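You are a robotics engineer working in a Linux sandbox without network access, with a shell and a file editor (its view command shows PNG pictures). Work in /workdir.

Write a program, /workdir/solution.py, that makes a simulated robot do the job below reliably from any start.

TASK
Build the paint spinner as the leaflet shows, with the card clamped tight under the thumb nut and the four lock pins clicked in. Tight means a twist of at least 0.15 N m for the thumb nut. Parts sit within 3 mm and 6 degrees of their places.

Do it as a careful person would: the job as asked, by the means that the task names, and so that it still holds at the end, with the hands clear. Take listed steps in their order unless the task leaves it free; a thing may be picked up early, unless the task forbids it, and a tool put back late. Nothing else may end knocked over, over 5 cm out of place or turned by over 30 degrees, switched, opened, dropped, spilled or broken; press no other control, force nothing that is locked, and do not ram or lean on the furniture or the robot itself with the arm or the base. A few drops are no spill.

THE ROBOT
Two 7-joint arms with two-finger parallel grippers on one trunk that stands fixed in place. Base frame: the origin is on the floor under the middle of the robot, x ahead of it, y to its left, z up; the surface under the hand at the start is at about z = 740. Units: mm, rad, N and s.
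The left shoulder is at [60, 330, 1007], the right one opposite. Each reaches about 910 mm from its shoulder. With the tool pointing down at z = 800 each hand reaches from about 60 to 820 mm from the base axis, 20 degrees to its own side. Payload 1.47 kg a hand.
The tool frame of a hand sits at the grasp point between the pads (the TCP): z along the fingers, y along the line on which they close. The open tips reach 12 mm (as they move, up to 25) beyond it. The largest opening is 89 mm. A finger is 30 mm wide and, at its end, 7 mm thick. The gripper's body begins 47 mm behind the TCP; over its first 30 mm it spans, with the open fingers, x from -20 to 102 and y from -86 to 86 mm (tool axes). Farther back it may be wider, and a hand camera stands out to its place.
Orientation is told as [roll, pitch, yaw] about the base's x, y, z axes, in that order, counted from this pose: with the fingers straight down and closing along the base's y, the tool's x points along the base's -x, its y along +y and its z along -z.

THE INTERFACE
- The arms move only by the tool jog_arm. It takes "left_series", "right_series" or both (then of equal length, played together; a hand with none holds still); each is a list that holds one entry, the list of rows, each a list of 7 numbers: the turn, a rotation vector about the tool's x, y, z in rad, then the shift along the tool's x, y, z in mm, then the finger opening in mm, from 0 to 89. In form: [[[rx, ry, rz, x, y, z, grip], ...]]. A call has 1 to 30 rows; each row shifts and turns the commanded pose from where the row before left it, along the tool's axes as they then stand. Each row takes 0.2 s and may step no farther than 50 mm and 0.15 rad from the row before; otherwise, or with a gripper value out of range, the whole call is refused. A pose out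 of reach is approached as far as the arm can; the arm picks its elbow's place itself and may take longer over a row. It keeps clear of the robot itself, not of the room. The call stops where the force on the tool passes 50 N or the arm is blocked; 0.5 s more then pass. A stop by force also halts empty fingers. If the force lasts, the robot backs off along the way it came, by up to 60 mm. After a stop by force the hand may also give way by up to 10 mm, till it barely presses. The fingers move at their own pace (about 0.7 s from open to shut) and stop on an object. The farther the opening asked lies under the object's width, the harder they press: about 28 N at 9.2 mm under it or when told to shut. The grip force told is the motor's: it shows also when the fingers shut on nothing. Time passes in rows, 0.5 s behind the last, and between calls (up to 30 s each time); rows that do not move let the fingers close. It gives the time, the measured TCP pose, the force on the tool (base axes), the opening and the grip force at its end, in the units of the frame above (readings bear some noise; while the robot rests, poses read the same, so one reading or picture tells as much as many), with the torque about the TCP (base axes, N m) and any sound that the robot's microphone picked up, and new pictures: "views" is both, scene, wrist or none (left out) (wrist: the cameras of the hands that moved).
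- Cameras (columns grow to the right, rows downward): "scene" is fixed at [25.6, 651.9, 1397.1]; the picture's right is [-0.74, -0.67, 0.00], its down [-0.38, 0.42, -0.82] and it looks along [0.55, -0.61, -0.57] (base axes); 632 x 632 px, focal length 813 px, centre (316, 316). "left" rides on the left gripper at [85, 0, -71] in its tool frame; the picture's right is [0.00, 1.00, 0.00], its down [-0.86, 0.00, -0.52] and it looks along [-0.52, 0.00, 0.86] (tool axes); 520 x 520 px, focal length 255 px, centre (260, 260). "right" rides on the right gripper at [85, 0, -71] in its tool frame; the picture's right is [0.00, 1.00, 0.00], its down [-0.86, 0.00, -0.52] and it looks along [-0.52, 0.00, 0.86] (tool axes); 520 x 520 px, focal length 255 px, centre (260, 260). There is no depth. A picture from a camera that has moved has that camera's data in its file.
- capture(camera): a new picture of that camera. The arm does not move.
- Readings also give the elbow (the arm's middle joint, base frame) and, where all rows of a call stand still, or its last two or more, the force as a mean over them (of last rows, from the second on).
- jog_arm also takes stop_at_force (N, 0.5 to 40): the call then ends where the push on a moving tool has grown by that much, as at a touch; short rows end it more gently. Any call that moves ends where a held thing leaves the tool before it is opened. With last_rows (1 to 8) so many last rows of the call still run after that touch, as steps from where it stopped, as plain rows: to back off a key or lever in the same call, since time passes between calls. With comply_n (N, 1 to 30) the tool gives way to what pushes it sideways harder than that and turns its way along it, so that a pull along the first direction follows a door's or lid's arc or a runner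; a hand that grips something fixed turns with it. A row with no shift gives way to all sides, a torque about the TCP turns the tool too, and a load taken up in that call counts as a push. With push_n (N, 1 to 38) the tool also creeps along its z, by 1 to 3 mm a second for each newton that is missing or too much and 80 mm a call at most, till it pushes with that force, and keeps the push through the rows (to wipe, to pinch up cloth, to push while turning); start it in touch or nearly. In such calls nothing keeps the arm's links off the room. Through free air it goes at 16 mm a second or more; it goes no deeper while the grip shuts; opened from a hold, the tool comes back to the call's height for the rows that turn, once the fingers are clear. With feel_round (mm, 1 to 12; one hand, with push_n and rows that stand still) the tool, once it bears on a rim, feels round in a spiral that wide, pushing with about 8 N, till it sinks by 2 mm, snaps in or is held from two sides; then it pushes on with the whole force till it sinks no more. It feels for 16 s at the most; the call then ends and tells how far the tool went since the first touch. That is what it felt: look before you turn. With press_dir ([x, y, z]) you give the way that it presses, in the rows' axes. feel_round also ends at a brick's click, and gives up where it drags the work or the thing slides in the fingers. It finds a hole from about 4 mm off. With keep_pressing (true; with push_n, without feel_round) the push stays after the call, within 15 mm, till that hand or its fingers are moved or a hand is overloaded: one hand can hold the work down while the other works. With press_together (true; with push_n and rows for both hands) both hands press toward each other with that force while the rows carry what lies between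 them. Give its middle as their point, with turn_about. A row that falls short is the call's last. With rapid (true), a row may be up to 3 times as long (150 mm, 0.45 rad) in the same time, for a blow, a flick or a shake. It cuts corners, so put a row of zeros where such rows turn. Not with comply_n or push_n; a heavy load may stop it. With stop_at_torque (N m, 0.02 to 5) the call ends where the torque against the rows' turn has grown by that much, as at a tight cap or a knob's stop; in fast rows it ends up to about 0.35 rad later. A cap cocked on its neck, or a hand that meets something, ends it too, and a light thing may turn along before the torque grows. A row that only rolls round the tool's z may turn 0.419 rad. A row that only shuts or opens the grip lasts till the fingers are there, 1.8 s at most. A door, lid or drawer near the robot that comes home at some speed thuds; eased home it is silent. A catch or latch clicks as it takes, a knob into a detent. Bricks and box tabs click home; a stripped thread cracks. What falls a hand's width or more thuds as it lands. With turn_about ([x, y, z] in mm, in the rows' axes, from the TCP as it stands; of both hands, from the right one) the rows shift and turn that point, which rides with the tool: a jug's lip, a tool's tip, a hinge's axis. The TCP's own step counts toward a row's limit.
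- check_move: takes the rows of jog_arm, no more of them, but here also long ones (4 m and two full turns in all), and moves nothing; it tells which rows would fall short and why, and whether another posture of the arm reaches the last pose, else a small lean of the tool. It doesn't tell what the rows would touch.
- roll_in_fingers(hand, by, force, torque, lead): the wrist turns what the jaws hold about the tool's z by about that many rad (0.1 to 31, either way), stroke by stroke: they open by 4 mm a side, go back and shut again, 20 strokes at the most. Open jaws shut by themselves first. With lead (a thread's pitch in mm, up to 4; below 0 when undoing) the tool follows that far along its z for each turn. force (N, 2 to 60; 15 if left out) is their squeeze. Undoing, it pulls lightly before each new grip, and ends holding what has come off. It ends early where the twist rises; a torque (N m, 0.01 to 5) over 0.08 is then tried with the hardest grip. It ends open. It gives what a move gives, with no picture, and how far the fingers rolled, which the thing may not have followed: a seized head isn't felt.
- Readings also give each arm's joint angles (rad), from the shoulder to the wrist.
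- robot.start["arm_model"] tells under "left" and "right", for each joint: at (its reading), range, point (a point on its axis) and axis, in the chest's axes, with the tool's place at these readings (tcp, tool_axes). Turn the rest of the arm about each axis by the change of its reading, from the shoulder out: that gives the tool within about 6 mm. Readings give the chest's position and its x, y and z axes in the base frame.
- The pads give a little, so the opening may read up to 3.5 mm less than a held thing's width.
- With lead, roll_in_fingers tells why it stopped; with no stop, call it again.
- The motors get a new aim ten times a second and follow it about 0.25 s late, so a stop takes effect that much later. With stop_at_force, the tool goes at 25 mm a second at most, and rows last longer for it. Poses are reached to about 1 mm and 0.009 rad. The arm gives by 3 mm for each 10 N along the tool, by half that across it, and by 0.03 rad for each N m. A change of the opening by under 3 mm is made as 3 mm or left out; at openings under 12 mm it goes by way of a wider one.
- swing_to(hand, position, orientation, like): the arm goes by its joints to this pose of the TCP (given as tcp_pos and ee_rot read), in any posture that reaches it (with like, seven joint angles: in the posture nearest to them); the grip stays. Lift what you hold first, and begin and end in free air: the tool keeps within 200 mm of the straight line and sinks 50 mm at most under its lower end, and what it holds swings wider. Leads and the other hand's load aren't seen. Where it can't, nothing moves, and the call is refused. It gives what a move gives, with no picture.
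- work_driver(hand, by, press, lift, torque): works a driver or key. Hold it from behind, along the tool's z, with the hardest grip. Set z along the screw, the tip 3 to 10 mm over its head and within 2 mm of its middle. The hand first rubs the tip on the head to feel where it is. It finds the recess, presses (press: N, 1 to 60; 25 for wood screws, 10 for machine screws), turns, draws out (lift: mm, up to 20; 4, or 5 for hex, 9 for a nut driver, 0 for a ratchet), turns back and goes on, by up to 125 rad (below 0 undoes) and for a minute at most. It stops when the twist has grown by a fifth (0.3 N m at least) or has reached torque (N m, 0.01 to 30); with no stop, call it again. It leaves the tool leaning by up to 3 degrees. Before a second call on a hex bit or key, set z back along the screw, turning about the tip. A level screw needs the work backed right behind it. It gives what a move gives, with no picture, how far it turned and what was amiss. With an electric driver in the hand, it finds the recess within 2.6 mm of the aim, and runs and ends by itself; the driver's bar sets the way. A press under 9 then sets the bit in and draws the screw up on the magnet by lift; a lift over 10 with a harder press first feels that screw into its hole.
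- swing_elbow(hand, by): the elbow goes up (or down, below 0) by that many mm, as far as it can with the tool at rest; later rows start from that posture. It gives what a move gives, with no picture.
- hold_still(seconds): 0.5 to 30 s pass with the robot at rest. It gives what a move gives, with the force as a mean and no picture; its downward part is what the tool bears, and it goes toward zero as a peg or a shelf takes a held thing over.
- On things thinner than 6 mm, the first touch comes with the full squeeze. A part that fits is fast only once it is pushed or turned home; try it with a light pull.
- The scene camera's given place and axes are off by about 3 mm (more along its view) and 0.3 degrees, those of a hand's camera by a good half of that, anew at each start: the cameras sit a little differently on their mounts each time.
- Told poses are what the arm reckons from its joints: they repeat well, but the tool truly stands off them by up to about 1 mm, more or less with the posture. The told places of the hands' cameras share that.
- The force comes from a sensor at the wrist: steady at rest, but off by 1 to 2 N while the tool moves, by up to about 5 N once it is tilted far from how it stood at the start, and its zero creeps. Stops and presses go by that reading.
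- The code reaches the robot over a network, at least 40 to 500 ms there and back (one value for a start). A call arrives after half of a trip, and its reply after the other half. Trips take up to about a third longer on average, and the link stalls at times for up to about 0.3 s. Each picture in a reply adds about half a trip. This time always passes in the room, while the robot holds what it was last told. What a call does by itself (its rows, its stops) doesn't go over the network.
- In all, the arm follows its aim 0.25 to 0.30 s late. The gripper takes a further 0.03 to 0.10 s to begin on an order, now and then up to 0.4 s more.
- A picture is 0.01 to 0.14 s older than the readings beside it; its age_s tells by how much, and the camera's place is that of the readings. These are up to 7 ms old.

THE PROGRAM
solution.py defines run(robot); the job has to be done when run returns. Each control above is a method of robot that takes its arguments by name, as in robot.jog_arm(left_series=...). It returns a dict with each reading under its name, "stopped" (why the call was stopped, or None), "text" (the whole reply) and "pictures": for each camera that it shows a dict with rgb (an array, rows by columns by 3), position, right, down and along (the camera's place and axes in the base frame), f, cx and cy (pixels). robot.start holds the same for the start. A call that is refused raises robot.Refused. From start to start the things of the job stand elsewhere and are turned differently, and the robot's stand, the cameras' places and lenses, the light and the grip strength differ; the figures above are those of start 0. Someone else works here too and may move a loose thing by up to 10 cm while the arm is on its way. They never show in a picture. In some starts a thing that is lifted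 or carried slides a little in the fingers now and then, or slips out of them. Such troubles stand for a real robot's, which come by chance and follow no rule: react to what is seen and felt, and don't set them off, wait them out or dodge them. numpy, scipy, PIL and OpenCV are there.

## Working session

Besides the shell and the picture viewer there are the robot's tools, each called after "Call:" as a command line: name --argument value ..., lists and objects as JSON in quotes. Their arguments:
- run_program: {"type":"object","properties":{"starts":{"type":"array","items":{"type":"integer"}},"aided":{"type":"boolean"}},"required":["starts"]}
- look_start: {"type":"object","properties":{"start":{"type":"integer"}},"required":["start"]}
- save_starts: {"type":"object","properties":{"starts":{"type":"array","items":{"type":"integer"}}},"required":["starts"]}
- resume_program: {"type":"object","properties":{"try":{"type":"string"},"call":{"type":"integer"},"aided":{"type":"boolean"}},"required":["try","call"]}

Start 0 reads:
time_s: 0.0
left_tcp_pos: [440.6, 141.3, 1018.4]
left_ee_rot: [0.0, 0.0, -0.002]
left_force: [0.0, 0.0, 0.0]
left_wrist_torque: [0.0, 0.0, 0.0]
left_grip_width: 88.8
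left_gripper_force: 0.1
left_joint angles: [0.702, -0.183, -0.223, 2.084, -0.042, 1.237, -2.646]
left_elbow: [65.0, 341.1, 1303.9]
right_tcp_pos: [422.0, -190.9, 1017.4]
right_ee_rot: [0.0, 0.0, 0.0]
right_force: [0.0, 0.0, 0.0]
right_wrist_torque: [0.0, 0.0, 0.0]
right_grip_width: 88.8
right_gripper_force: 0.1
right_joint angles: [1.412, -0.51, -0.866, 2.189, -0.394, 1.321, -2.424]
right_elbow: [82.1, -448.1, 1279.2]
chest position: [-0.0, -0.1, 1006.9]
chest axes: [[1.0, -0.0002, 0.0], [0.0002, 1.0, 0.0], [0.0, 0.0, 1.0]]
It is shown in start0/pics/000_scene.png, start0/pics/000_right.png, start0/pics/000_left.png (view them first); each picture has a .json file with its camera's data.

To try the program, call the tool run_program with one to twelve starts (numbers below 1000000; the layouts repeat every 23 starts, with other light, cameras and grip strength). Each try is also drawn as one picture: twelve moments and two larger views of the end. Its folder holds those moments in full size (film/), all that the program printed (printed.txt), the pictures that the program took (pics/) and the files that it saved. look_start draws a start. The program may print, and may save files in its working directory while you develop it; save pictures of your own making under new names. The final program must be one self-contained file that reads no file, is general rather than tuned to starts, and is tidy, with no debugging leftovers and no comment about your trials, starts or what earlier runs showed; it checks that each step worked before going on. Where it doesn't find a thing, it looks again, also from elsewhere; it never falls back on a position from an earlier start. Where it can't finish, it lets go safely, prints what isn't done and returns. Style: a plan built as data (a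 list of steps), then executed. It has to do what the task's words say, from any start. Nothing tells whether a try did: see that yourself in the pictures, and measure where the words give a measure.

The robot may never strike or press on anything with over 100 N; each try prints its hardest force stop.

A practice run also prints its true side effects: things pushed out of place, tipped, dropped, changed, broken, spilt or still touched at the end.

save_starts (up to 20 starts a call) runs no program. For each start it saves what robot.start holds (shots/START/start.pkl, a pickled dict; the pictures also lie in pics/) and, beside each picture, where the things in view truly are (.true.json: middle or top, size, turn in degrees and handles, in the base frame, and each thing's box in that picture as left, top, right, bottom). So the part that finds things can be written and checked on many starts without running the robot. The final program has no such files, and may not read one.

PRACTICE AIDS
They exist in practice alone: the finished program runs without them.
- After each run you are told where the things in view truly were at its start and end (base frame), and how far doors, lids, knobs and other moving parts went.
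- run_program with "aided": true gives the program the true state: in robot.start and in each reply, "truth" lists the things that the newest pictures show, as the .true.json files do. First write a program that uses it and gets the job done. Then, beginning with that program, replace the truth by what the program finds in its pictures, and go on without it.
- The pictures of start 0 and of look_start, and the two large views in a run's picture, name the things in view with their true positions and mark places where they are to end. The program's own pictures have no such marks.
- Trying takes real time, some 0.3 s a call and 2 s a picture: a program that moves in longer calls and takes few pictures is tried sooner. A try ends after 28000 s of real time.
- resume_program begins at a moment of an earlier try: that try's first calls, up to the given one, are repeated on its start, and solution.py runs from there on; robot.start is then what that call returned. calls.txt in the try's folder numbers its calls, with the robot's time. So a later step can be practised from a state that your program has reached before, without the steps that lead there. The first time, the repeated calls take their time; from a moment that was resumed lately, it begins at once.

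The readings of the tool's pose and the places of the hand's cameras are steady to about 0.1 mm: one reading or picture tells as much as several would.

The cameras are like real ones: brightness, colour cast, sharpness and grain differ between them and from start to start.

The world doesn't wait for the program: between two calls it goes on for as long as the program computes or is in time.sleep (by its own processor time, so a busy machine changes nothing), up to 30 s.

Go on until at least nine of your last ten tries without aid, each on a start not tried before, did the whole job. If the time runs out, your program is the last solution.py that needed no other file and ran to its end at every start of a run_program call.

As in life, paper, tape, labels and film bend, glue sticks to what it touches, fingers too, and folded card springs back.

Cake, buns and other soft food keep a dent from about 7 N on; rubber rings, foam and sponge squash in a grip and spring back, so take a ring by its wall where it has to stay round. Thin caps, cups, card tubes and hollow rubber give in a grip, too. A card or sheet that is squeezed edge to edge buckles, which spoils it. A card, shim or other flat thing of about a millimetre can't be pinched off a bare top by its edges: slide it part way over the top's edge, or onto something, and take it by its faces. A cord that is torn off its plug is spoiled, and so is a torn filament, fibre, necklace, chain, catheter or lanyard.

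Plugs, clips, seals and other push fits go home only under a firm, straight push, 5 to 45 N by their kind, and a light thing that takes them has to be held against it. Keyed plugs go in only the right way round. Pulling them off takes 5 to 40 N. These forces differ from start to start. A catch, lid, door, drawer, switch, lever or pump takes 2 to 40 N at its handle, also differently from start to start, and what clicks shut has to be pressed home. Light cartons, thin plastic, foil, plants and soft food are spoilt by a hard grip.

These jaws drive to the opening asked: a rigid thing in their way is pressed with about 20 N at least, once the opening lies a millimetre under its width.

```bash
cd /workdir; ls -laR . | head -60; for f in start0/pics/*.json; do echo $f; cat $f; echo; done; nproc; free -g; python3 -V
```

```text
.:
total 16
drwxr-xr-x  4 agent agent 4096 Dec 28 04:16 .
drwxr-xr-x 22 root  root  4096 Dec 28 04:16 ..
drwxr-xr-x  2 agent agent 4096 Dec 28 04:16 pics
drwxr-xr-x  3 agent agent 4096 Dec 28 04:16 start0

./pics:
total 8
drwxr-xr-x 2 agent agent 4096 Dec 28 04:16 .
drwxr-xr-x 4 agent agent 4096 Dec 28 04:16 ..

./start0:
total 12
drwxr-xr-x 3 agent agent 4096 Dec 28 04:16 .
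drwxr-xr-x 4 agent agent 4096 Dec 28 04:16 ..
drwxr-xr-x 2 agent agent 4096 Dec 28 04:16 pics

./start0/pics:
total 1400
drwxr-xr-x 2 agent agent   4096 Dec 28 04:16 .
drwxr-xr-x 3 agent agent   4096 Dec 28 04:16 ..
-rw-r--r-- 1 agent agent    195 Jan  1  1970 000_left.json
-rw-r--r-- 1 agent agent 447218 Jan  1  1970 000_left.png
-rw-r--r-- 1 agent agent    195 Jan  1  1970 000_right.json
-rw-r--r-- 1 agent agent 392927 Jan  1  1970 000_right.png
-rw-r--r-- 1 agent agent    195 Jan  1  1970 000_scene.json
-rw-r--r-- 1 agent agent 569113 Jan  1  1970 000_scene.png
start0/pics/000_left.json
{"position": [354.4, 141.5, 1089.9], "right": [0.0019, 1.0, -0.0007], "down": [0.8559, -0.0012, 0.5172], "along": [0.5172, -0.0015, -0.8559], "f": 254.8, "cx": 260.0, "cy": 260.0, "age_s": 0.048}
start0/pics/000_right.json
{"position": [336.9, -191.0, 1088.7], "right": [0.0017, 1.0, -0.001], "down": [0.8555, -0.0009, 0.5178], "along": [0.5178, -0.0017, -0.8555], "f": 254.8, "cx": 260.0, "cy": 260.0, "age_s": 0.014}
start0/pics/000_scene.json
{"position": [25.6, 651.9, 1397.1], "right": [-0.7391, -0.6736, 0.0], "down": [-0.3818, 0.419, -0.8238], "along": [0.5549, -0.6089, -0.5669], "f": 812.7, "cx": 316.0, "cy": 316.0, "age_s": 0.027}
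2
               total        used        free      shared  buff/cache   available
Mem:               3           0           3           0           0           3
Swap:              0           0           0
Python 3.13.15
```

View /workdir/start0/pics/000_scene.png

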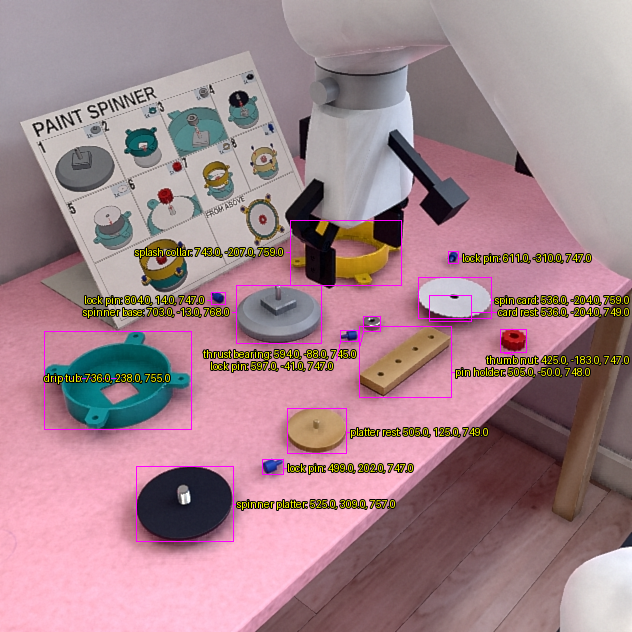

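View /workdir/start0/pics/000_right.png

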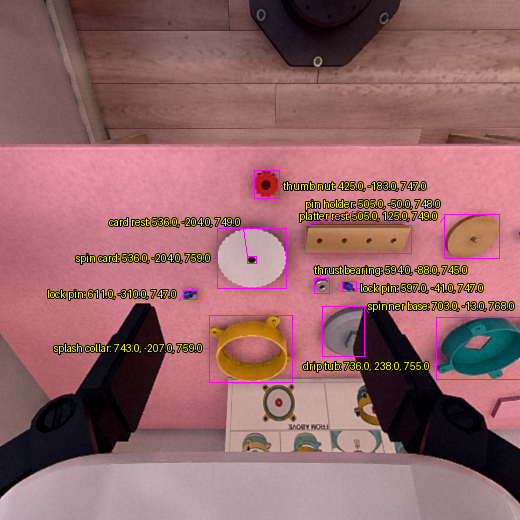

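View /workdir/start0/pics/000_left.png

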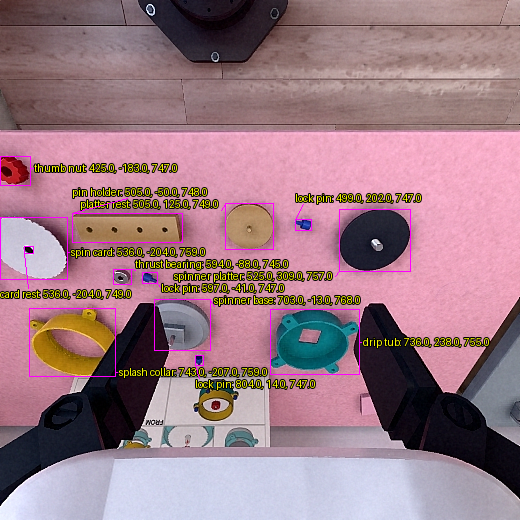

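Call:
save_starts --starts '[0,1,2,3,4,5,6,7,8,9,10,11]'

```text
shots/0: start.pkl, pics/000_scene.true.json, pics/000_right.true.json, pics/000_left.true.json
shots/1: start.pkl, pics/000_scene.true.json, pics/000_right.true.json, pics/000_left.true.json
shots/2: start.pkl, pics/000_scene.true.json, pics/000_right.true.json, pics/000_left.true.json
shots/3: start.pkl, pics/000_scene.true.json, pics/000_right.true.json, pics/000_left.true.json
shots/4: start.pkl, pics/000_scene.true.json, pics/000_right.true.json, pics/000_left.true.json
shots/5: start.pkl, pics/000_scene.true.json, pics/000_right.true.json, pics/000_left.true.json
shots/6: start.pkl, pics/000_scene.true.json, pics/000_right.true.json, pics/000_left.true.json
shots/7: start.pkl, pics/000_scene.true.json, pics/000_right.true.json, pics/000_left.true.json
shots/8: start.pkl, pics/000_scene.true.json, pics/000_right.true.json, pics/000_left.true.json
shots/9: start.pkl, pics/000_scene.true.json, pics/000_right.true.json, pics/000_left.true.json
shots/10: start.pkl, pics/000_scene.true.json, pics/000_right.true.json, pics/000_left.true.json
shots/11: start.pkl, pics/000_scene.true.json, pics/000_right.true.json, pics/000_left.true.json
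```

Call:
save_starts --starts '[12,13,14,15,16,17,18,19,20,21,22]'

```text
shots/12: start.pkl, pics/000_scene.true.json, pics/000_right.true.json, pics/000_left.true.json
shots/13: start.pkl, pics/000_scene.true.json, pics/000_right.true.json, pics/000_left.true.json
shots/14: start.pkl, pics/000_scene.true.json, pics/000_right.true.json, pics/000_left.true.json
shots/15: start.pkl, pics/000_scene.true.json, pics/000_right.true.json, pics/000_left.true.json
shots/16: start.pkl, pics/000_scene.true.json, pics/000_right.true.json, pics/000_left.true.json
shots/17: start.pkl, pics/000_scene.true.json, pics/000_right.true.json, pics/000_left.true.json
shots/18: start.pkl, pics/000_scene.true.json, pics/000_right.true.json, pics/000_left.true.json
shots/19: start.pkl, pics/000_scene.true.json, pics/000_right.true.json, pics/000_left.true.json
shots/20: start.pkl, pics/000_scene.true.json, pics/000_right.true.json, pics/000_left.true.json
shots/21: start.pkl, pics/000_scene.true.json, pics/000_right.true.json, pics/000_left.true.json
shots/22: start.pkl, pics/000_scene.true.json, pics/000_right.true.json, pics/000_left.true.json
```

```bash
cd /workdir; ls -R shots/0; cat shots/0/pics/000_scene.true.json; echo; python3 -c "
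import pickle
s=pickle.load(open('shots/0/start.pkl','rb'))
for k,v in s.items():
    if k=='pictures':
        for c,p in v.items(): print(c,{a:(b if a!='rgb' else b.shape) for a,b in p.items()})
    else: print(k,':',v)
"; pip list 2>/dev/null
```

```text
shots/0:
pics
start.pkl

shots/0/pics:
000_left.json
000_left.png
000_left.true.json
000_right.json
000_right.png
000_right.true.json
000_scene.json
000_scene.png
000_scene.true.json
{"time_s": 0.0, "things": [{"name": "spinner base", "centre": [703.0, -13.0, 768.0], "size": [120.0, 120.0, 56.0], "yaw": -8.0, "tilt": 0, "foot_top_z": [740.0, 796.0], "box": [236, 285, 321, 343]}, {"name": "drip tub", "centre": [736.0, 238.0, 755.0], "size": [137.0, 137.0, 30.0], "yaw": -9.0, "tilt": 0, "foot_top_z": [740.0, 770.0], "box": [44, 331, 191, 429]}, {"name": "thrust bearing", "centre": [594.0, -88.0, 745.0], "size": [24.0, 24.0, 10.0], "yaw": -36.0, "tilt": 0, "foot_top_z": [740.0, 750.0], "box": [363, 316, 380, 331]}, {"name": "spinner platter", "centre": [525.0, 309.0, 757.0], "size": [100.0, 100.0, 34.0], "yaw": 142.0, "tilt": 0, "foot_top_z": [740.0, 774.0], "box": [136, 466, 233, 541]}, {"name": "spin card", "centre": [536.0, -204.0, 759.0], "size": [103.0, 103.0, 2.0], "yaw": -71.0, "tilt": 0, "foot_top_z": [758.0, 759.0], "box": [418, 277, 491, 318]}, {"name": "splash collar", "centre": [743.0, -207.0, 759.0], "size": [137.0, 137.0, 39.0], "yaw": -75.0, "tilt": 0, "foot_top_z": [740.0, 779.0], "box": [290, 220, 401, 285]}, {"name": "thumb nut", "centre": [425.0, -183.0, 747.0], "size": [32.0, 32.0, 15.0], "yaw": -18.0, "tilt": 0, "foot_top_z": [740.0, 755.0], "box": [500, 329, 526, 352]}, {"name": "lock pin", "centre": [597.0, -41.0, 747.0], "size": [14.0, 14.0, 22.0], "yaw": 59.0, "tilt": 90, "foot_top_z": [740.0, 754.0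], "box": [340, 330, 358, 341]}, {"name": "lock pin", "centre": [804.0, 14.0, 747.0], "size": [14.0, 14.0, 22.0], "yaw": -4.0, "tilt": 90, "foot_top_z": [740.0, 754.0], "box": [211, 292, 225, 304]}, {"name": "lock pin", "centre": [611.0, -310.0, 747.0], "size": [14.0, 14.0, 22.0], "yaw": 108.0, "tilt": 90, "foot_top_z": [740.0, 754.0], "box": [448, 251, 458, 263]}, {"name": "lock pin", "centre": [499.0, 202.0, 747.0], "size": [14.0, 14.0, 22.0], "yaw": -105.0, "tilt": 90, "foot_top_z": [740.0, 754.0], "box": [262, 459, 283, 474]}, {"name": "platter rest", "centre": [505.0, 125.0, 749.0], "size": [70.0, 70.0, 18.0], "yaw": -90.0, "tilt": 0, "foot_top_z": [740.0, 758.0], "box": [287, 408, 346, 453]}, {"name": "card rest", "centre": [536.0, -204.0, 749.0], "size": [48.0, 60.0, 18.0], "yaw": -71.0, "tilt": 0, "foot_top_z": [740.0, 758.0], "box": [429, 295, 471, 321]}, {"name": "pin holder", "centre": [505.0, -50.0, 748.0], "size": [145.0, 40.0, 16.0], "yaw": -90.0, "tilt": 0, "foot_top_z": [740.0, 756.0], "box": [359, 326, 451, 397]}]}
stopped : None
text : time_s: 0.0
left_tcp_pos: [440.6, 141.3, 1018.4]
left_ee_rot: [0.0, 0.0, -0.002]
left_force: [0.0, 0.0, 0.0]
left_wrist_torque: [0.0, 0.0, 0.0]
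left_grip_width: 88.8
left_gripper_force: 0.1
left_joint angles: [0.702, -0.183, -0.223, 2.084, -0.042, 1.237, -2.646]
left_elbow: [65.0, 341.1, 1303.9]
right_tcp_pos: [422.0, -190.9, 1017.4]
right_ee_rot: [0.0, 0.0, 0.0]
right_force: [0.0, 0.0, 0.0]
right_wrist_torque: [0.0, 0.0, 0.0]
right_grip_width: 88.8
right_gripper_force: 0.1
right_joint angles: [1.412, -0.51, -0.866, 2.189, -0.394, 1.321, -2.424]
right_elbow: [82.1, -448.1, 1279.2]
chest position: [-0.0, -0.1, 1006.9]
chest axes: [[1.0, -0.0002, 0.0], [0.0002, 1.0, 0.0], [0.0, 0.0, 1.0]]
time_s : 0.0
left_tcp_pos : [440.6, 141.3, 1018.4]
left_ee_rot : [0.0, 0.0, -0.002]
left_force : [0.0, 0.0, 0.0]
left_wrist_torque : [0.0, 0.0, 0.0]
left_grip_width : 88.8
left_gripper_force : 0.1
left_joint angles : [0.702, -0.183, -0.223, 2.084, -0.042, 1.237, -2.646]
left_elbow : [65.0, 341.1, 1303.9]
right_tcp_pos : [422.0, -190.9, 1017.4]
right_ee_rot : [0.0, 0.0, 0.0]
right_force : [0.0, 0.0, 0.0]
right_wrist_torque : [0.0, 0.0, 0.0]
right_grip_width : 88.8
right_gripper_force : 0.1
right_joint angles : [1.412, -0.51, -0.866, 2.189, -0.394, 1.321, -2.424]
right_elbow : [82.1, -448.1, 1279.2]
chest position : [-0.0, -0.1, 1006.9]
chest axes : [[1.0, -0.0002, 0.0], [0.0002, 1.0, 0.0], [0.0, 0.0, 1.0]]
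scene {'position': array([  25.6,  651.9, 1397.1]), 'right': array([-0.7391, -0.6736,  0.    ]), 'down': array([-0.3818,  0.419 , -0.8238]), 'along': array([ 0.5549, -0.6089, -0.5669]), 'f': 812.7, 'cx': 316.0, 'cy': 316.0, 'age_s': 0.027, 'rgb': (632, 632, 3)}
right {'position': array([ 336.9, -191. , 1088.7]), 'right': array([ 0.0017,  1.    , -0.001 ]), 'down': array([ 0.8555, -0.0009,  0.5178]), 'along': array([ 0.5178, -0.0017, -0.8555]), 'f': 254.8, 'cx': 260.0, 'cy': 260.0, 'age_s': 0.014, 'rgb': (520, 520, 3)}
left {'position': array([ 354.4,  141.5, 1089.9]), 'right': array([ 1.9e-03,  1.0e+00, -7.0e-04]), 'down': array([ 0.8559, -0.0012,  0.5172]), 'along': array([ 0.5172, -0.0015, -0.8559]), 'f': 254.8, 'cx': 260.0, 'cy': 260.0, 'age_s': 0.048, 'rgb': (520, 520, 3)}
arm_model : {'left': {'at': [0.70145, -0.18274, -0.22288, 2.08322, -0.04276, 1.23709, -2.64627], 'range': [[-3.05433, 3.05433], [-2.02458, 2.05949], [-3.05433, 3.05433], [-0.05236, 3.15905], [-3.05433, 3.05433], [-1.65806, 3.10669], [-3.05433, 3.05433]], 'point': [[60.0, 330.0, 0.0], [60.0, 330.0, 0.0], [19.3, 364.3, 288.1], [65.3, 340.7, 297.4], [373.8, 177.6, 258.3], [373.8, 177.6, 258.3], [440.6, 141.4, 161.3]], 'axis': [[0.0, 0.0, -1.0], [0.6453, 0.764, 0.0], [0.1388, -0.1172, -0.9834], [0.4632, 0.8853, -0.0402], [-0.8309, 0.4496, 0.3278], [0.476, 0.8795, 0.0002], [0.0002, -0.0003, 1.0]], 'slides': [False, False, False, False, False, False, False], 'tcp': [440.6, 141.5, 11.5], 'tool_axes': [[-1.0, 0.0008, 0.0002], [0.0008, 1.0, 0.0003], [-0.0002, 0.0003, -1.0]]}, 'right': {'at': [1.41249, -0.51033, -0.86516, 2.18812, -0.39427, 1.32104, -2.42356], 'range': [[-3.05433, 3.05433], [-2.02458, 2.05949], [-3.05433, 3.05433], [-0.05236, 3.15905], [-3.05433, 3.05433], [-1.65806, 3.10669], [-3.05433, 3.05433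]], 'point': [[60.0, -330.0, 0.0], [60.0, -330.0, 0.0], [37.4, -471.3, 255.7], [81.6, -448.3, 272.3], [364.5, -240.9, 257.1], [364.5, -240.9, 257.1], [421.9, -190.9, 160.2]], 'axis': [[0.0, 0.0, 1.0], [-0.9875, 0.1576, 0.0], [-0.077, -0.4824, 0.8726], [-0.5358, 0.7581, 0.3719], [0.7302, 0.6371, -0.2467], [-0.6575, 0.7534, -0.0005], [0.0006, -0.0001, -1.0]], 'slides': [False, False, False, False, False, False, False], 'tcp': [422.0, -190.9, 10.4], 'tool_axes': [[-1.0, 0.0005, -0.0006], [0.0005, 1.0, -0.0001], [0.0006, -0.0001, -1.0]]}}
```

```bash
cd /workdir; mkdir -p tmp; python3 -c "
from PIL import Image
import json
for cam in ['scene']:
  for g in range(2):
    W=Image.new('RGB',(4*474,3*474))
    for i in range(12):
        s=g*12+i
        if s>22: break
        im=Image.open(f'shots/{s}/pics/000_{cam}.png').resize((474,474),Image.LANCZOS)
        W.paste(im,((i%4)*474,(i//4)*474))
    W.save(f'tmp/{cam}_{g}.png')
im=Image.open('shots/0/pics/000_scene.png').crop((10,40,330,340)).resize((1280,1200),Image.LANCZOS).save('tmp/leaf.png')
for s in range(23):
    print('---',s)
    T={}
    for cam in ['scene','left','right']:
        for t in json.load(open(f'shots/{s}/pics/000_{cam}.true.json'))['things']:
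            T[(t['name'],tuple(t['centre']))]=t
    print('; '.join(f\"{t['name'].split()[-1]} {t['centre'][0]:.0f},{t['centre'][1]:.0f},{t['foot_top_z'][0]:.0f} y{t['yaw']:.0f} t{t['tilt']}\" for t in T.values()))
    print({t['name']:t['size'] for t in T.values()}) if s<4 else None
"
```

```text
--- 0
base 703,-13,740 y-8 t0; tub 736,238,740 y-9 t0; bearing 594,-88,740 y-36 t0; platter 525,309,740 y142 t0; card 536,-204,758 y-71 t0; collar 743,-207,740 y-75 t0; nut 425,-183,740 y-18 t0; pin 597,-41,740 y59 t90; pin 804,14,740 y-4 t90; pin 611,-310,740 y108 t90; pin 499,202,740 y-105 t90; rest 505,125,740 y-90 t0; rest 536,-204,740 y-71 t0; holder 505,-50,740 y-90 t0
{'spinner base': [120.0, 120.0, 56.0], 'drip tub': [137.0, 137.0, 30.0], 'thrust bearing': [24.0, 24.0, 10.0], 'spinner platter': [100.0, 100.0, 34.0], 'spin card': [103.0, 103.0, 2.0], 'splash collar': [137.0, 137.0, 39.0], 'thumb nut': [32.0, 32.0, 15.0], 'lock pin': [14.0, 14.0, 22.0], 'platter rest': [70.0, 70.0, 18.0], 'card rest': [48.0, 60.0, 18.0], 'pin holder': [145.0, 40.0, 16.0]}
--- 1
base 663,-125,740 y-176 t0; tub 706,91,740 y66 t0; bearing 562,-40,740 y-128 t0; platter 507,226,740 y-31 t0; card 511,-272,758 y-86 t0; collar 726,-357,740 y-179 t0; nut 417,-256,740 y-31 t0; pin 702,-28,740 y-72 t90; pin 487,9,740 y-47 t90; pin 606,-473,740 y133 t90; pin 573,-414,740 y152 t90; rest 505,75,740 y-90 t0; rest 511,-272,740 y-86 t0; holder 505,-100,740 y-90 t0
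{'spinner base': [120.0, 120.0, 56.0], 'drip tub': [137.0, 137.0, 30.0], 'thrust bearing': [24.0, 24.0, 10.0], 'spinner platter': [100.0, 100.0, 34.0], 'spin card': [103.0, 103.0, 2.0], 'splash collar': [137.0, 137.0, 39.0], 'thumb nut': [32.0, 32.0, 15.0], 'lock pin': [14.0, 14.0, 22.0], 'platter rest': [70.0, 70.0, 18.0], 'card rest': [48.0, 60.0, 18.0], 'pin holder': [145.0, 40.0, 16.0]}
--- 2
base 683,-37,740 y179 t0; tub 650,194,740 y92 t0; bearing 451,-145,740 y70 t0; platter 457,127,735 y-112 t5; card 494,-241,758 y-87 t0; collar 577,-412,740 y-48 t0; nut 664,-144,740 y18 t0; pin 457,295,740 y97 t90; pin 591,-152,740 y-16 t90; pin 419,-99,740 y8 t90; pin 615,-213,740 y2 t90; rest 505,125,740 y-90 t0; holder 505,-50,740 y-90 t0; rest 494,-241,740 y-87 t0
{'spinner base': [120.0, 120.0, 56.0], 'drip tub': [137.0, 137.0, 30.0], 'thrust bearing': [24.0, 24.0, 10.0], 'spinner platter': [100.0, 100.0, 34.0], 'spin card': [103.0, 103.0, 2.0], 'splash collar': [137.0, 137.0, 39.0], 'thumb nut': [32.0, 32.0, 15.0], 'lock pin': [14.0, 14.0, 22.0], 'platter rest': [70.0, 70.0, 18.0], 'pin holder': [145.0, 40.0, 16.0], 'card rest': [48.0, 60.0, 18.0]}
--- 3
base 607,115,740 y-11 t0; tub 703,304,740 y2 t0; bearing 575,447,740 y50 t0; platter 499,383,740 y90 t0; card 475,-138,758 y-118 t0; collar 658,-142,740 y-32 t0; nut 526,-66,740 y-161 t0; pin 383,213,740 y134 t90; pin 368,-270,740 y7 t90; pin 708,107,740 y-7 t90; pin 393,87,740 y-147 t90; rest 455,225,740 y-90 t0; rest 475,-138,740 y-118 t0; holder 455,50,740 y-90 t0
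{'spinner base': [120.0, 120.0, 56.0], 'drip tub': [137.0, 137.0, 30.0], 'thrust bearing': [24.0, 24.0, 10.0], 'spinner platter': [100.0, 100.0, 34.0], 'spin card': [103.0, 103.0, 2.0], 'splash collar': [137.0, 137.0, 39.0], 'thumb nut': [32.0, 32.0, 15.0], 'lock pin': [14.0, 14.0, 22.0], 'platter rest': [70.0, 70.0, 18.0], 'card rest': [48.0, 60.0, 18.0], 'pin holder': [145.0, 40.0, 16.0]}
--- 4
base 732,-47,740 y76 t0; tub 734,129,740 y-94 t0; bearing 729,290,740 y140 t0; platter 687,325,740 y-81 t0; card 494,-178,758 y-69 t0; collar 742,-245,740 y169 t0; nut 525,-341,740 y-138 t0; pin 616,-3,740 y-146 t90; pin 618,148,740 y-31 t90; pin 602,-299,740 y-40 t90; rest 494,-178,740 y-69 t0
--- 5
base 596,-44,740 y3 t0; tub 621,243,740 y11 t0; bearing 383,8,740 y-171 t0; platter 443,322,740 y-15 t0; card 421,-261,758 y-79 t0; collar 624,-287,740 y127 t0; nut 393,-119,740 y-172 t0; pin 653,135,740 y107 t90; pin 611,138,740 y-177 t90; pin 379,-45,740 y61 t90; pin 515,-416,740 y-65 t90; rest 455,125,740 y-90 t0; holder 455,-50,740 y-90 t0; rest 421,-261,740 y-79 t0
--- 6
base 657,-23,740 y-92 t0; tub 743,274,740 y164 t0; bearing 506,347,740 y-148 t0; platter 542,221,740 y22 t0; card 509,-241,758 y-78 t0; collar 681,-304,740 y-61 t0; nut 462,-353,740 y-145 t0; pin 548,-25,740 y16 t90; pin 610,87,740 y17 t90; pin 439,-54,740 y138 t90; pin 414,-267,740 y103 t90; rest 505,125,740 y-90 t0; rest 509,-241,740 y-78 t0; holder 505,-50,740 y-90 t0
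--- 7
base 602,65,740 y-91 t0; tub 653,231,740 y-14 t0; bearing 705,466,740 y-11 t0; platter 487,481,740 y-53 t0; card 457,-68,758 y-88 t0; collar 612,-118,740 y-84 t0; nut 376,-63,740 y11 t0; pin 520,173,740 y25 t90; pin 425,-268,740 y-21 t90; pin 484,-220,740 y-46 t90; pin 720,-18,740 y-54 t90; rest 457,-68,740 y-88 t0; rest 455,275,740 y-90 t0; holder 455,100,740 y-90 t0
--- 8
base 660,29,740 y-91 t0; tub 704,231,740 y51 t0; bearing 628,385,740 y92 t0; platter 516,354,740 y-172 t0; card 523,-137,758 y-101 t0; collar 793,-130,740 y-102 t0; nut 586,-309,740 y122 t0; pin 515,163,740 y-26 t90; pin 517,28,737 y88 t90; pin 459,45,740 y78 t90; pin 784,69,740 y-32 t90; rest 555,225,740 y-90 t0; rest 523,-137,740 y-101 t0; holder 555,50,740 y-90 t0
--- 9
base 630,-44,740 y-174 t0; tub 657,193,740 y-103 t0; bearing 492,289,740 y-75 t0; platter 446,102,748 y-90 t0; card 438,-212,758 y-92 t0; collar 548,-497,740 y-140 t0; nut 435,-327,740 y133 t0; pin 749,31,740 y-62 t90; pin 364,207,740 y-67 t90; pin 500,177,740 y-171 t90; pin 649,74,740 y63 t90; rest 438,-212,740 y-92 t0; rest 446,102,740 y-90 t0; holder 455,-50,740 y-90 t0
--- 10
base 610,-17,740 y-100 t0; tub 656,330,740 y-30 t0; bearing 603,127,740 y86 t0; platter 481,371,740 y-114 t0; card 574,-212,758 y-97 t0; collar 751,-235,740 y-136 t0; nut 430,-66,740 y-47 t0; pin 674,108,740 y7 t90; pin 710,72,740 y26 t90; pin 719,-95,740 y-141 t90; pin 448,26,740 y124 t90; rest 505,175,740 y-90 t0; holder 505,0,740 y-90 t0; rest 574,-212,740 y-97 t0
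--- 11
base 638,26,740 y-25 t0; tub 668,390,740 y-141 t0; bearing 532,354,740 y59 t0; platter 448,204,740 y3 t0; card 564,-192,758 y-99 t0; collar 742,-267,740 y155 t0; nut 447,-175,740 y-104 t0; pin 725,149,740 y-102 t90; pin 694,-137,740 y-44 t90; pin 569,153,740 y8 t90; pin 433,5,740 y-82 t90; rest 505,225,740 y-90 t0; holder 505,50,740 y-90 t0; rest 564,-192,740 y-99 t0
--- 12
base 559,-119,740 y175 t0; tub 663,151,740 y-19 t0; bearing 544,123,740 y160 t0; platter 395,229,740 y42 t0; card 401,-283,758 y-79 t0; collar 617,-288,740 y-94 t0; nut 509,-391,740 y-72 t0; pin 399,-113,740 y-33 t90; pin 513,214,740 y170 t90; pin 518,77,740 y74 t90; pin 690,-85,740 y-131 t90; rest 401,-283,740 y-79 t0; rest 455,75,740 y-90 t0; holder 455,-100,740 y-90 t0
--- 13
base 682,9,740 y-127 t0; tub 735,220,740 y108 t0; bearing 475,144,740 y-3 t0; platter 561,380,740 y61 t0; card 555,-175,758 y-90 t0; collar 717,-211,740 y159 t0; nut 494,-310,740 y110 t0; pin 465,-137,740 y-52 t90; pin 468,-11,740 y-41 t90; pin 563,-303,740 y-158 t90; pin 489,32,740 y-42 t90; rest 555,175,740 y-90 t0; holder 555,0,740 y-90 t0; rest 555,-175,740 y-90 t0
--- 14
base 710,106,740 y-177 t0; tub 837,282,740 y116 t0; bearing 497,260,740 y105 t0; platter 512,195,736 y-37 t5; card 514,-203,758 y-80 t0; collar 737,-74,740 y-40 t0; nut 701,-299,740 y-68 t0; pin 546,-110,740 y157 t90; pin 469,-90,740 y-110 t90; pin 484,22,740 y101 t90; pin 617,-254,740 y-155 t90; rest 514,-203,740 y-80 t0; holder 555,0,740 y-90 t0; rest 555,175,740 y-90 t0
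--- 15
base 717,76,740 y-14 t0; tub 721,262,740 y81 t0; bearing 525,304,740 y142 t0; platter 490,220,735 y96 t5; card 516,-112,758 y-93 t0; collar 669,-108,740 y83 t0; nut 728,-307,740 y-109 t0; pin 475,344,740 y-142 t90; pin 614,-251,740 y72 t90; pin 680,-222,740 y40 t90; pin 455,47,740 y-28 t90; rest 516,-112,740 y-93 t0; rest 531,196,740 y-80 t0; holder 505,50,740 y-90 t0
--- 16
base 691,154,740 y-97 t0; tub 771,402,740 y-68 t0; bearing 601,512,740 y148 t0; platter 510,282,748 y-96 t0; card 490,-67,758 y-79 t0; collar 686,-32,740 y125 t0; nut 517,-217,740 y60 t0; pin 576,173,740 y-84 t90; pin 436,119,740 y45 t90; pin 515,446,740 y131 t90; pin 604,-247,740 y-57 t90; rest 508,256,740 y-126 t0; rest 490,-67,740 y-79 t0; holder 505,100,740 y-90 t0
--- 17
base 716,47,740 y-19 t0; tub 730,346,740 y-2 t0; bearing 609,458,740 y162 t0; platter 565,337,740 y81 t0; card 551,-66,758 y-101 t0; collar 834,-149,740 y-156 t0; nut 670,-189,740 y-177 t0; pin 657,162,740 y-175 t90; pin 594,-229,740 y-23 t90; pin 653,241,740 y94 t90; pin 575,207,740 y42 t90; holder 555,100,740 y-90 t0; rest 555,275,740 y-90 t0; rest 551,-66,740 y-101 t0
--- 18
base 760,75,740 y121 t0; tub 707,362,740 y120 t0; bearing 500,432,740 y-173 t0; platter 531,334,740 y-156 t0; card 555,-125,758 y-90 t0; collar 758,-175,740 y180 t0; nut 463,-177,740 y-38 t0; pin 595,-218,740 y-163 t90; pin 471,-74,740 y-34 t90; pin 699,-43,740 y-154 t90; pin 615,36,740 y166 t90; rest 555,-125,740 y-90 t0; rest 555,225,740 y-90 t0; holder 555,50,740 y-90 t0
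--- 19
base 733,91,740 y103 t0; tub 766,319,740 y-54 t0; bearing 863,130,740 y129 t0; platter 571,192,735 y2 t5; card 692,-110,758 y-93 t0; collar 845,-158,740 y-103 t0; nut 582,-319,740 y100 t0; pin 557,301,740 y49 t90; pin 593,-94,740 y-121 t90; pin 701,-292,740 y-13 t90; pin 550,-218,740 y167 t90
--- 20
base 704,15,740 y105 t0; tub 690,347,740 y-84 t0; bearing 489,37,740 y-167 t0; platter 506,154,740 y68 t0; card 601,-161,758 y-98 t0; collar 771,-277,740 y35 t0; nut 737,-131,740 y1 t0; pin 474,261,740 y172 t90; pin 548,-317,740 y6 t90; pin 802,-103,740 y-141 t90; pin 482,-246,740 y29 t90; rest 557,176,740 y-90 t0; holder 555,0,740 y-90 t0; rest 601,-161,740 y-98 t0
--- 21
base 611,-34,740 y-67 t0; tub 647,173,740 y169 t0; bearing 600,335,740 y-98 t0; platter 434,236,740 y98 t0; card 455,-211,758 y-115 t0; collar 651,-329,740 y-17 t0; nut 375,-320,740 y13 t0; pin 358,-120,740 y83 t90; pin 422,58,740 y54 t90; pin 412,-434,740 y-28 t90; pin 468,-306,740 y-26 t90; rest 455,125,740 y-90 t0; rest 455,-211,740 y-115 t0; holder 455,-50,740 y-90 t0
--- 22
base 662,-3,740 y97 t0; tub 687,225,740 y-2 t0; bearing 763,351,740 y63 t0; platter 500,426,740 y-167 t0; card 465,-90,758 y-89 t0; collar 750,-204,740 y61 t0; nut 569,-212,740 y-67 t0; pin 789,4,740 y-47 t90; pin 430,108,740 y-173 t90; pin 429,-7,740 y-39 t90; pin 496,-223,740 y172 t90; rest 505,225,740 y-90 t0; rest 465,-90,740 y-89 t0; holder 505,50,740 y-90 t0
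```

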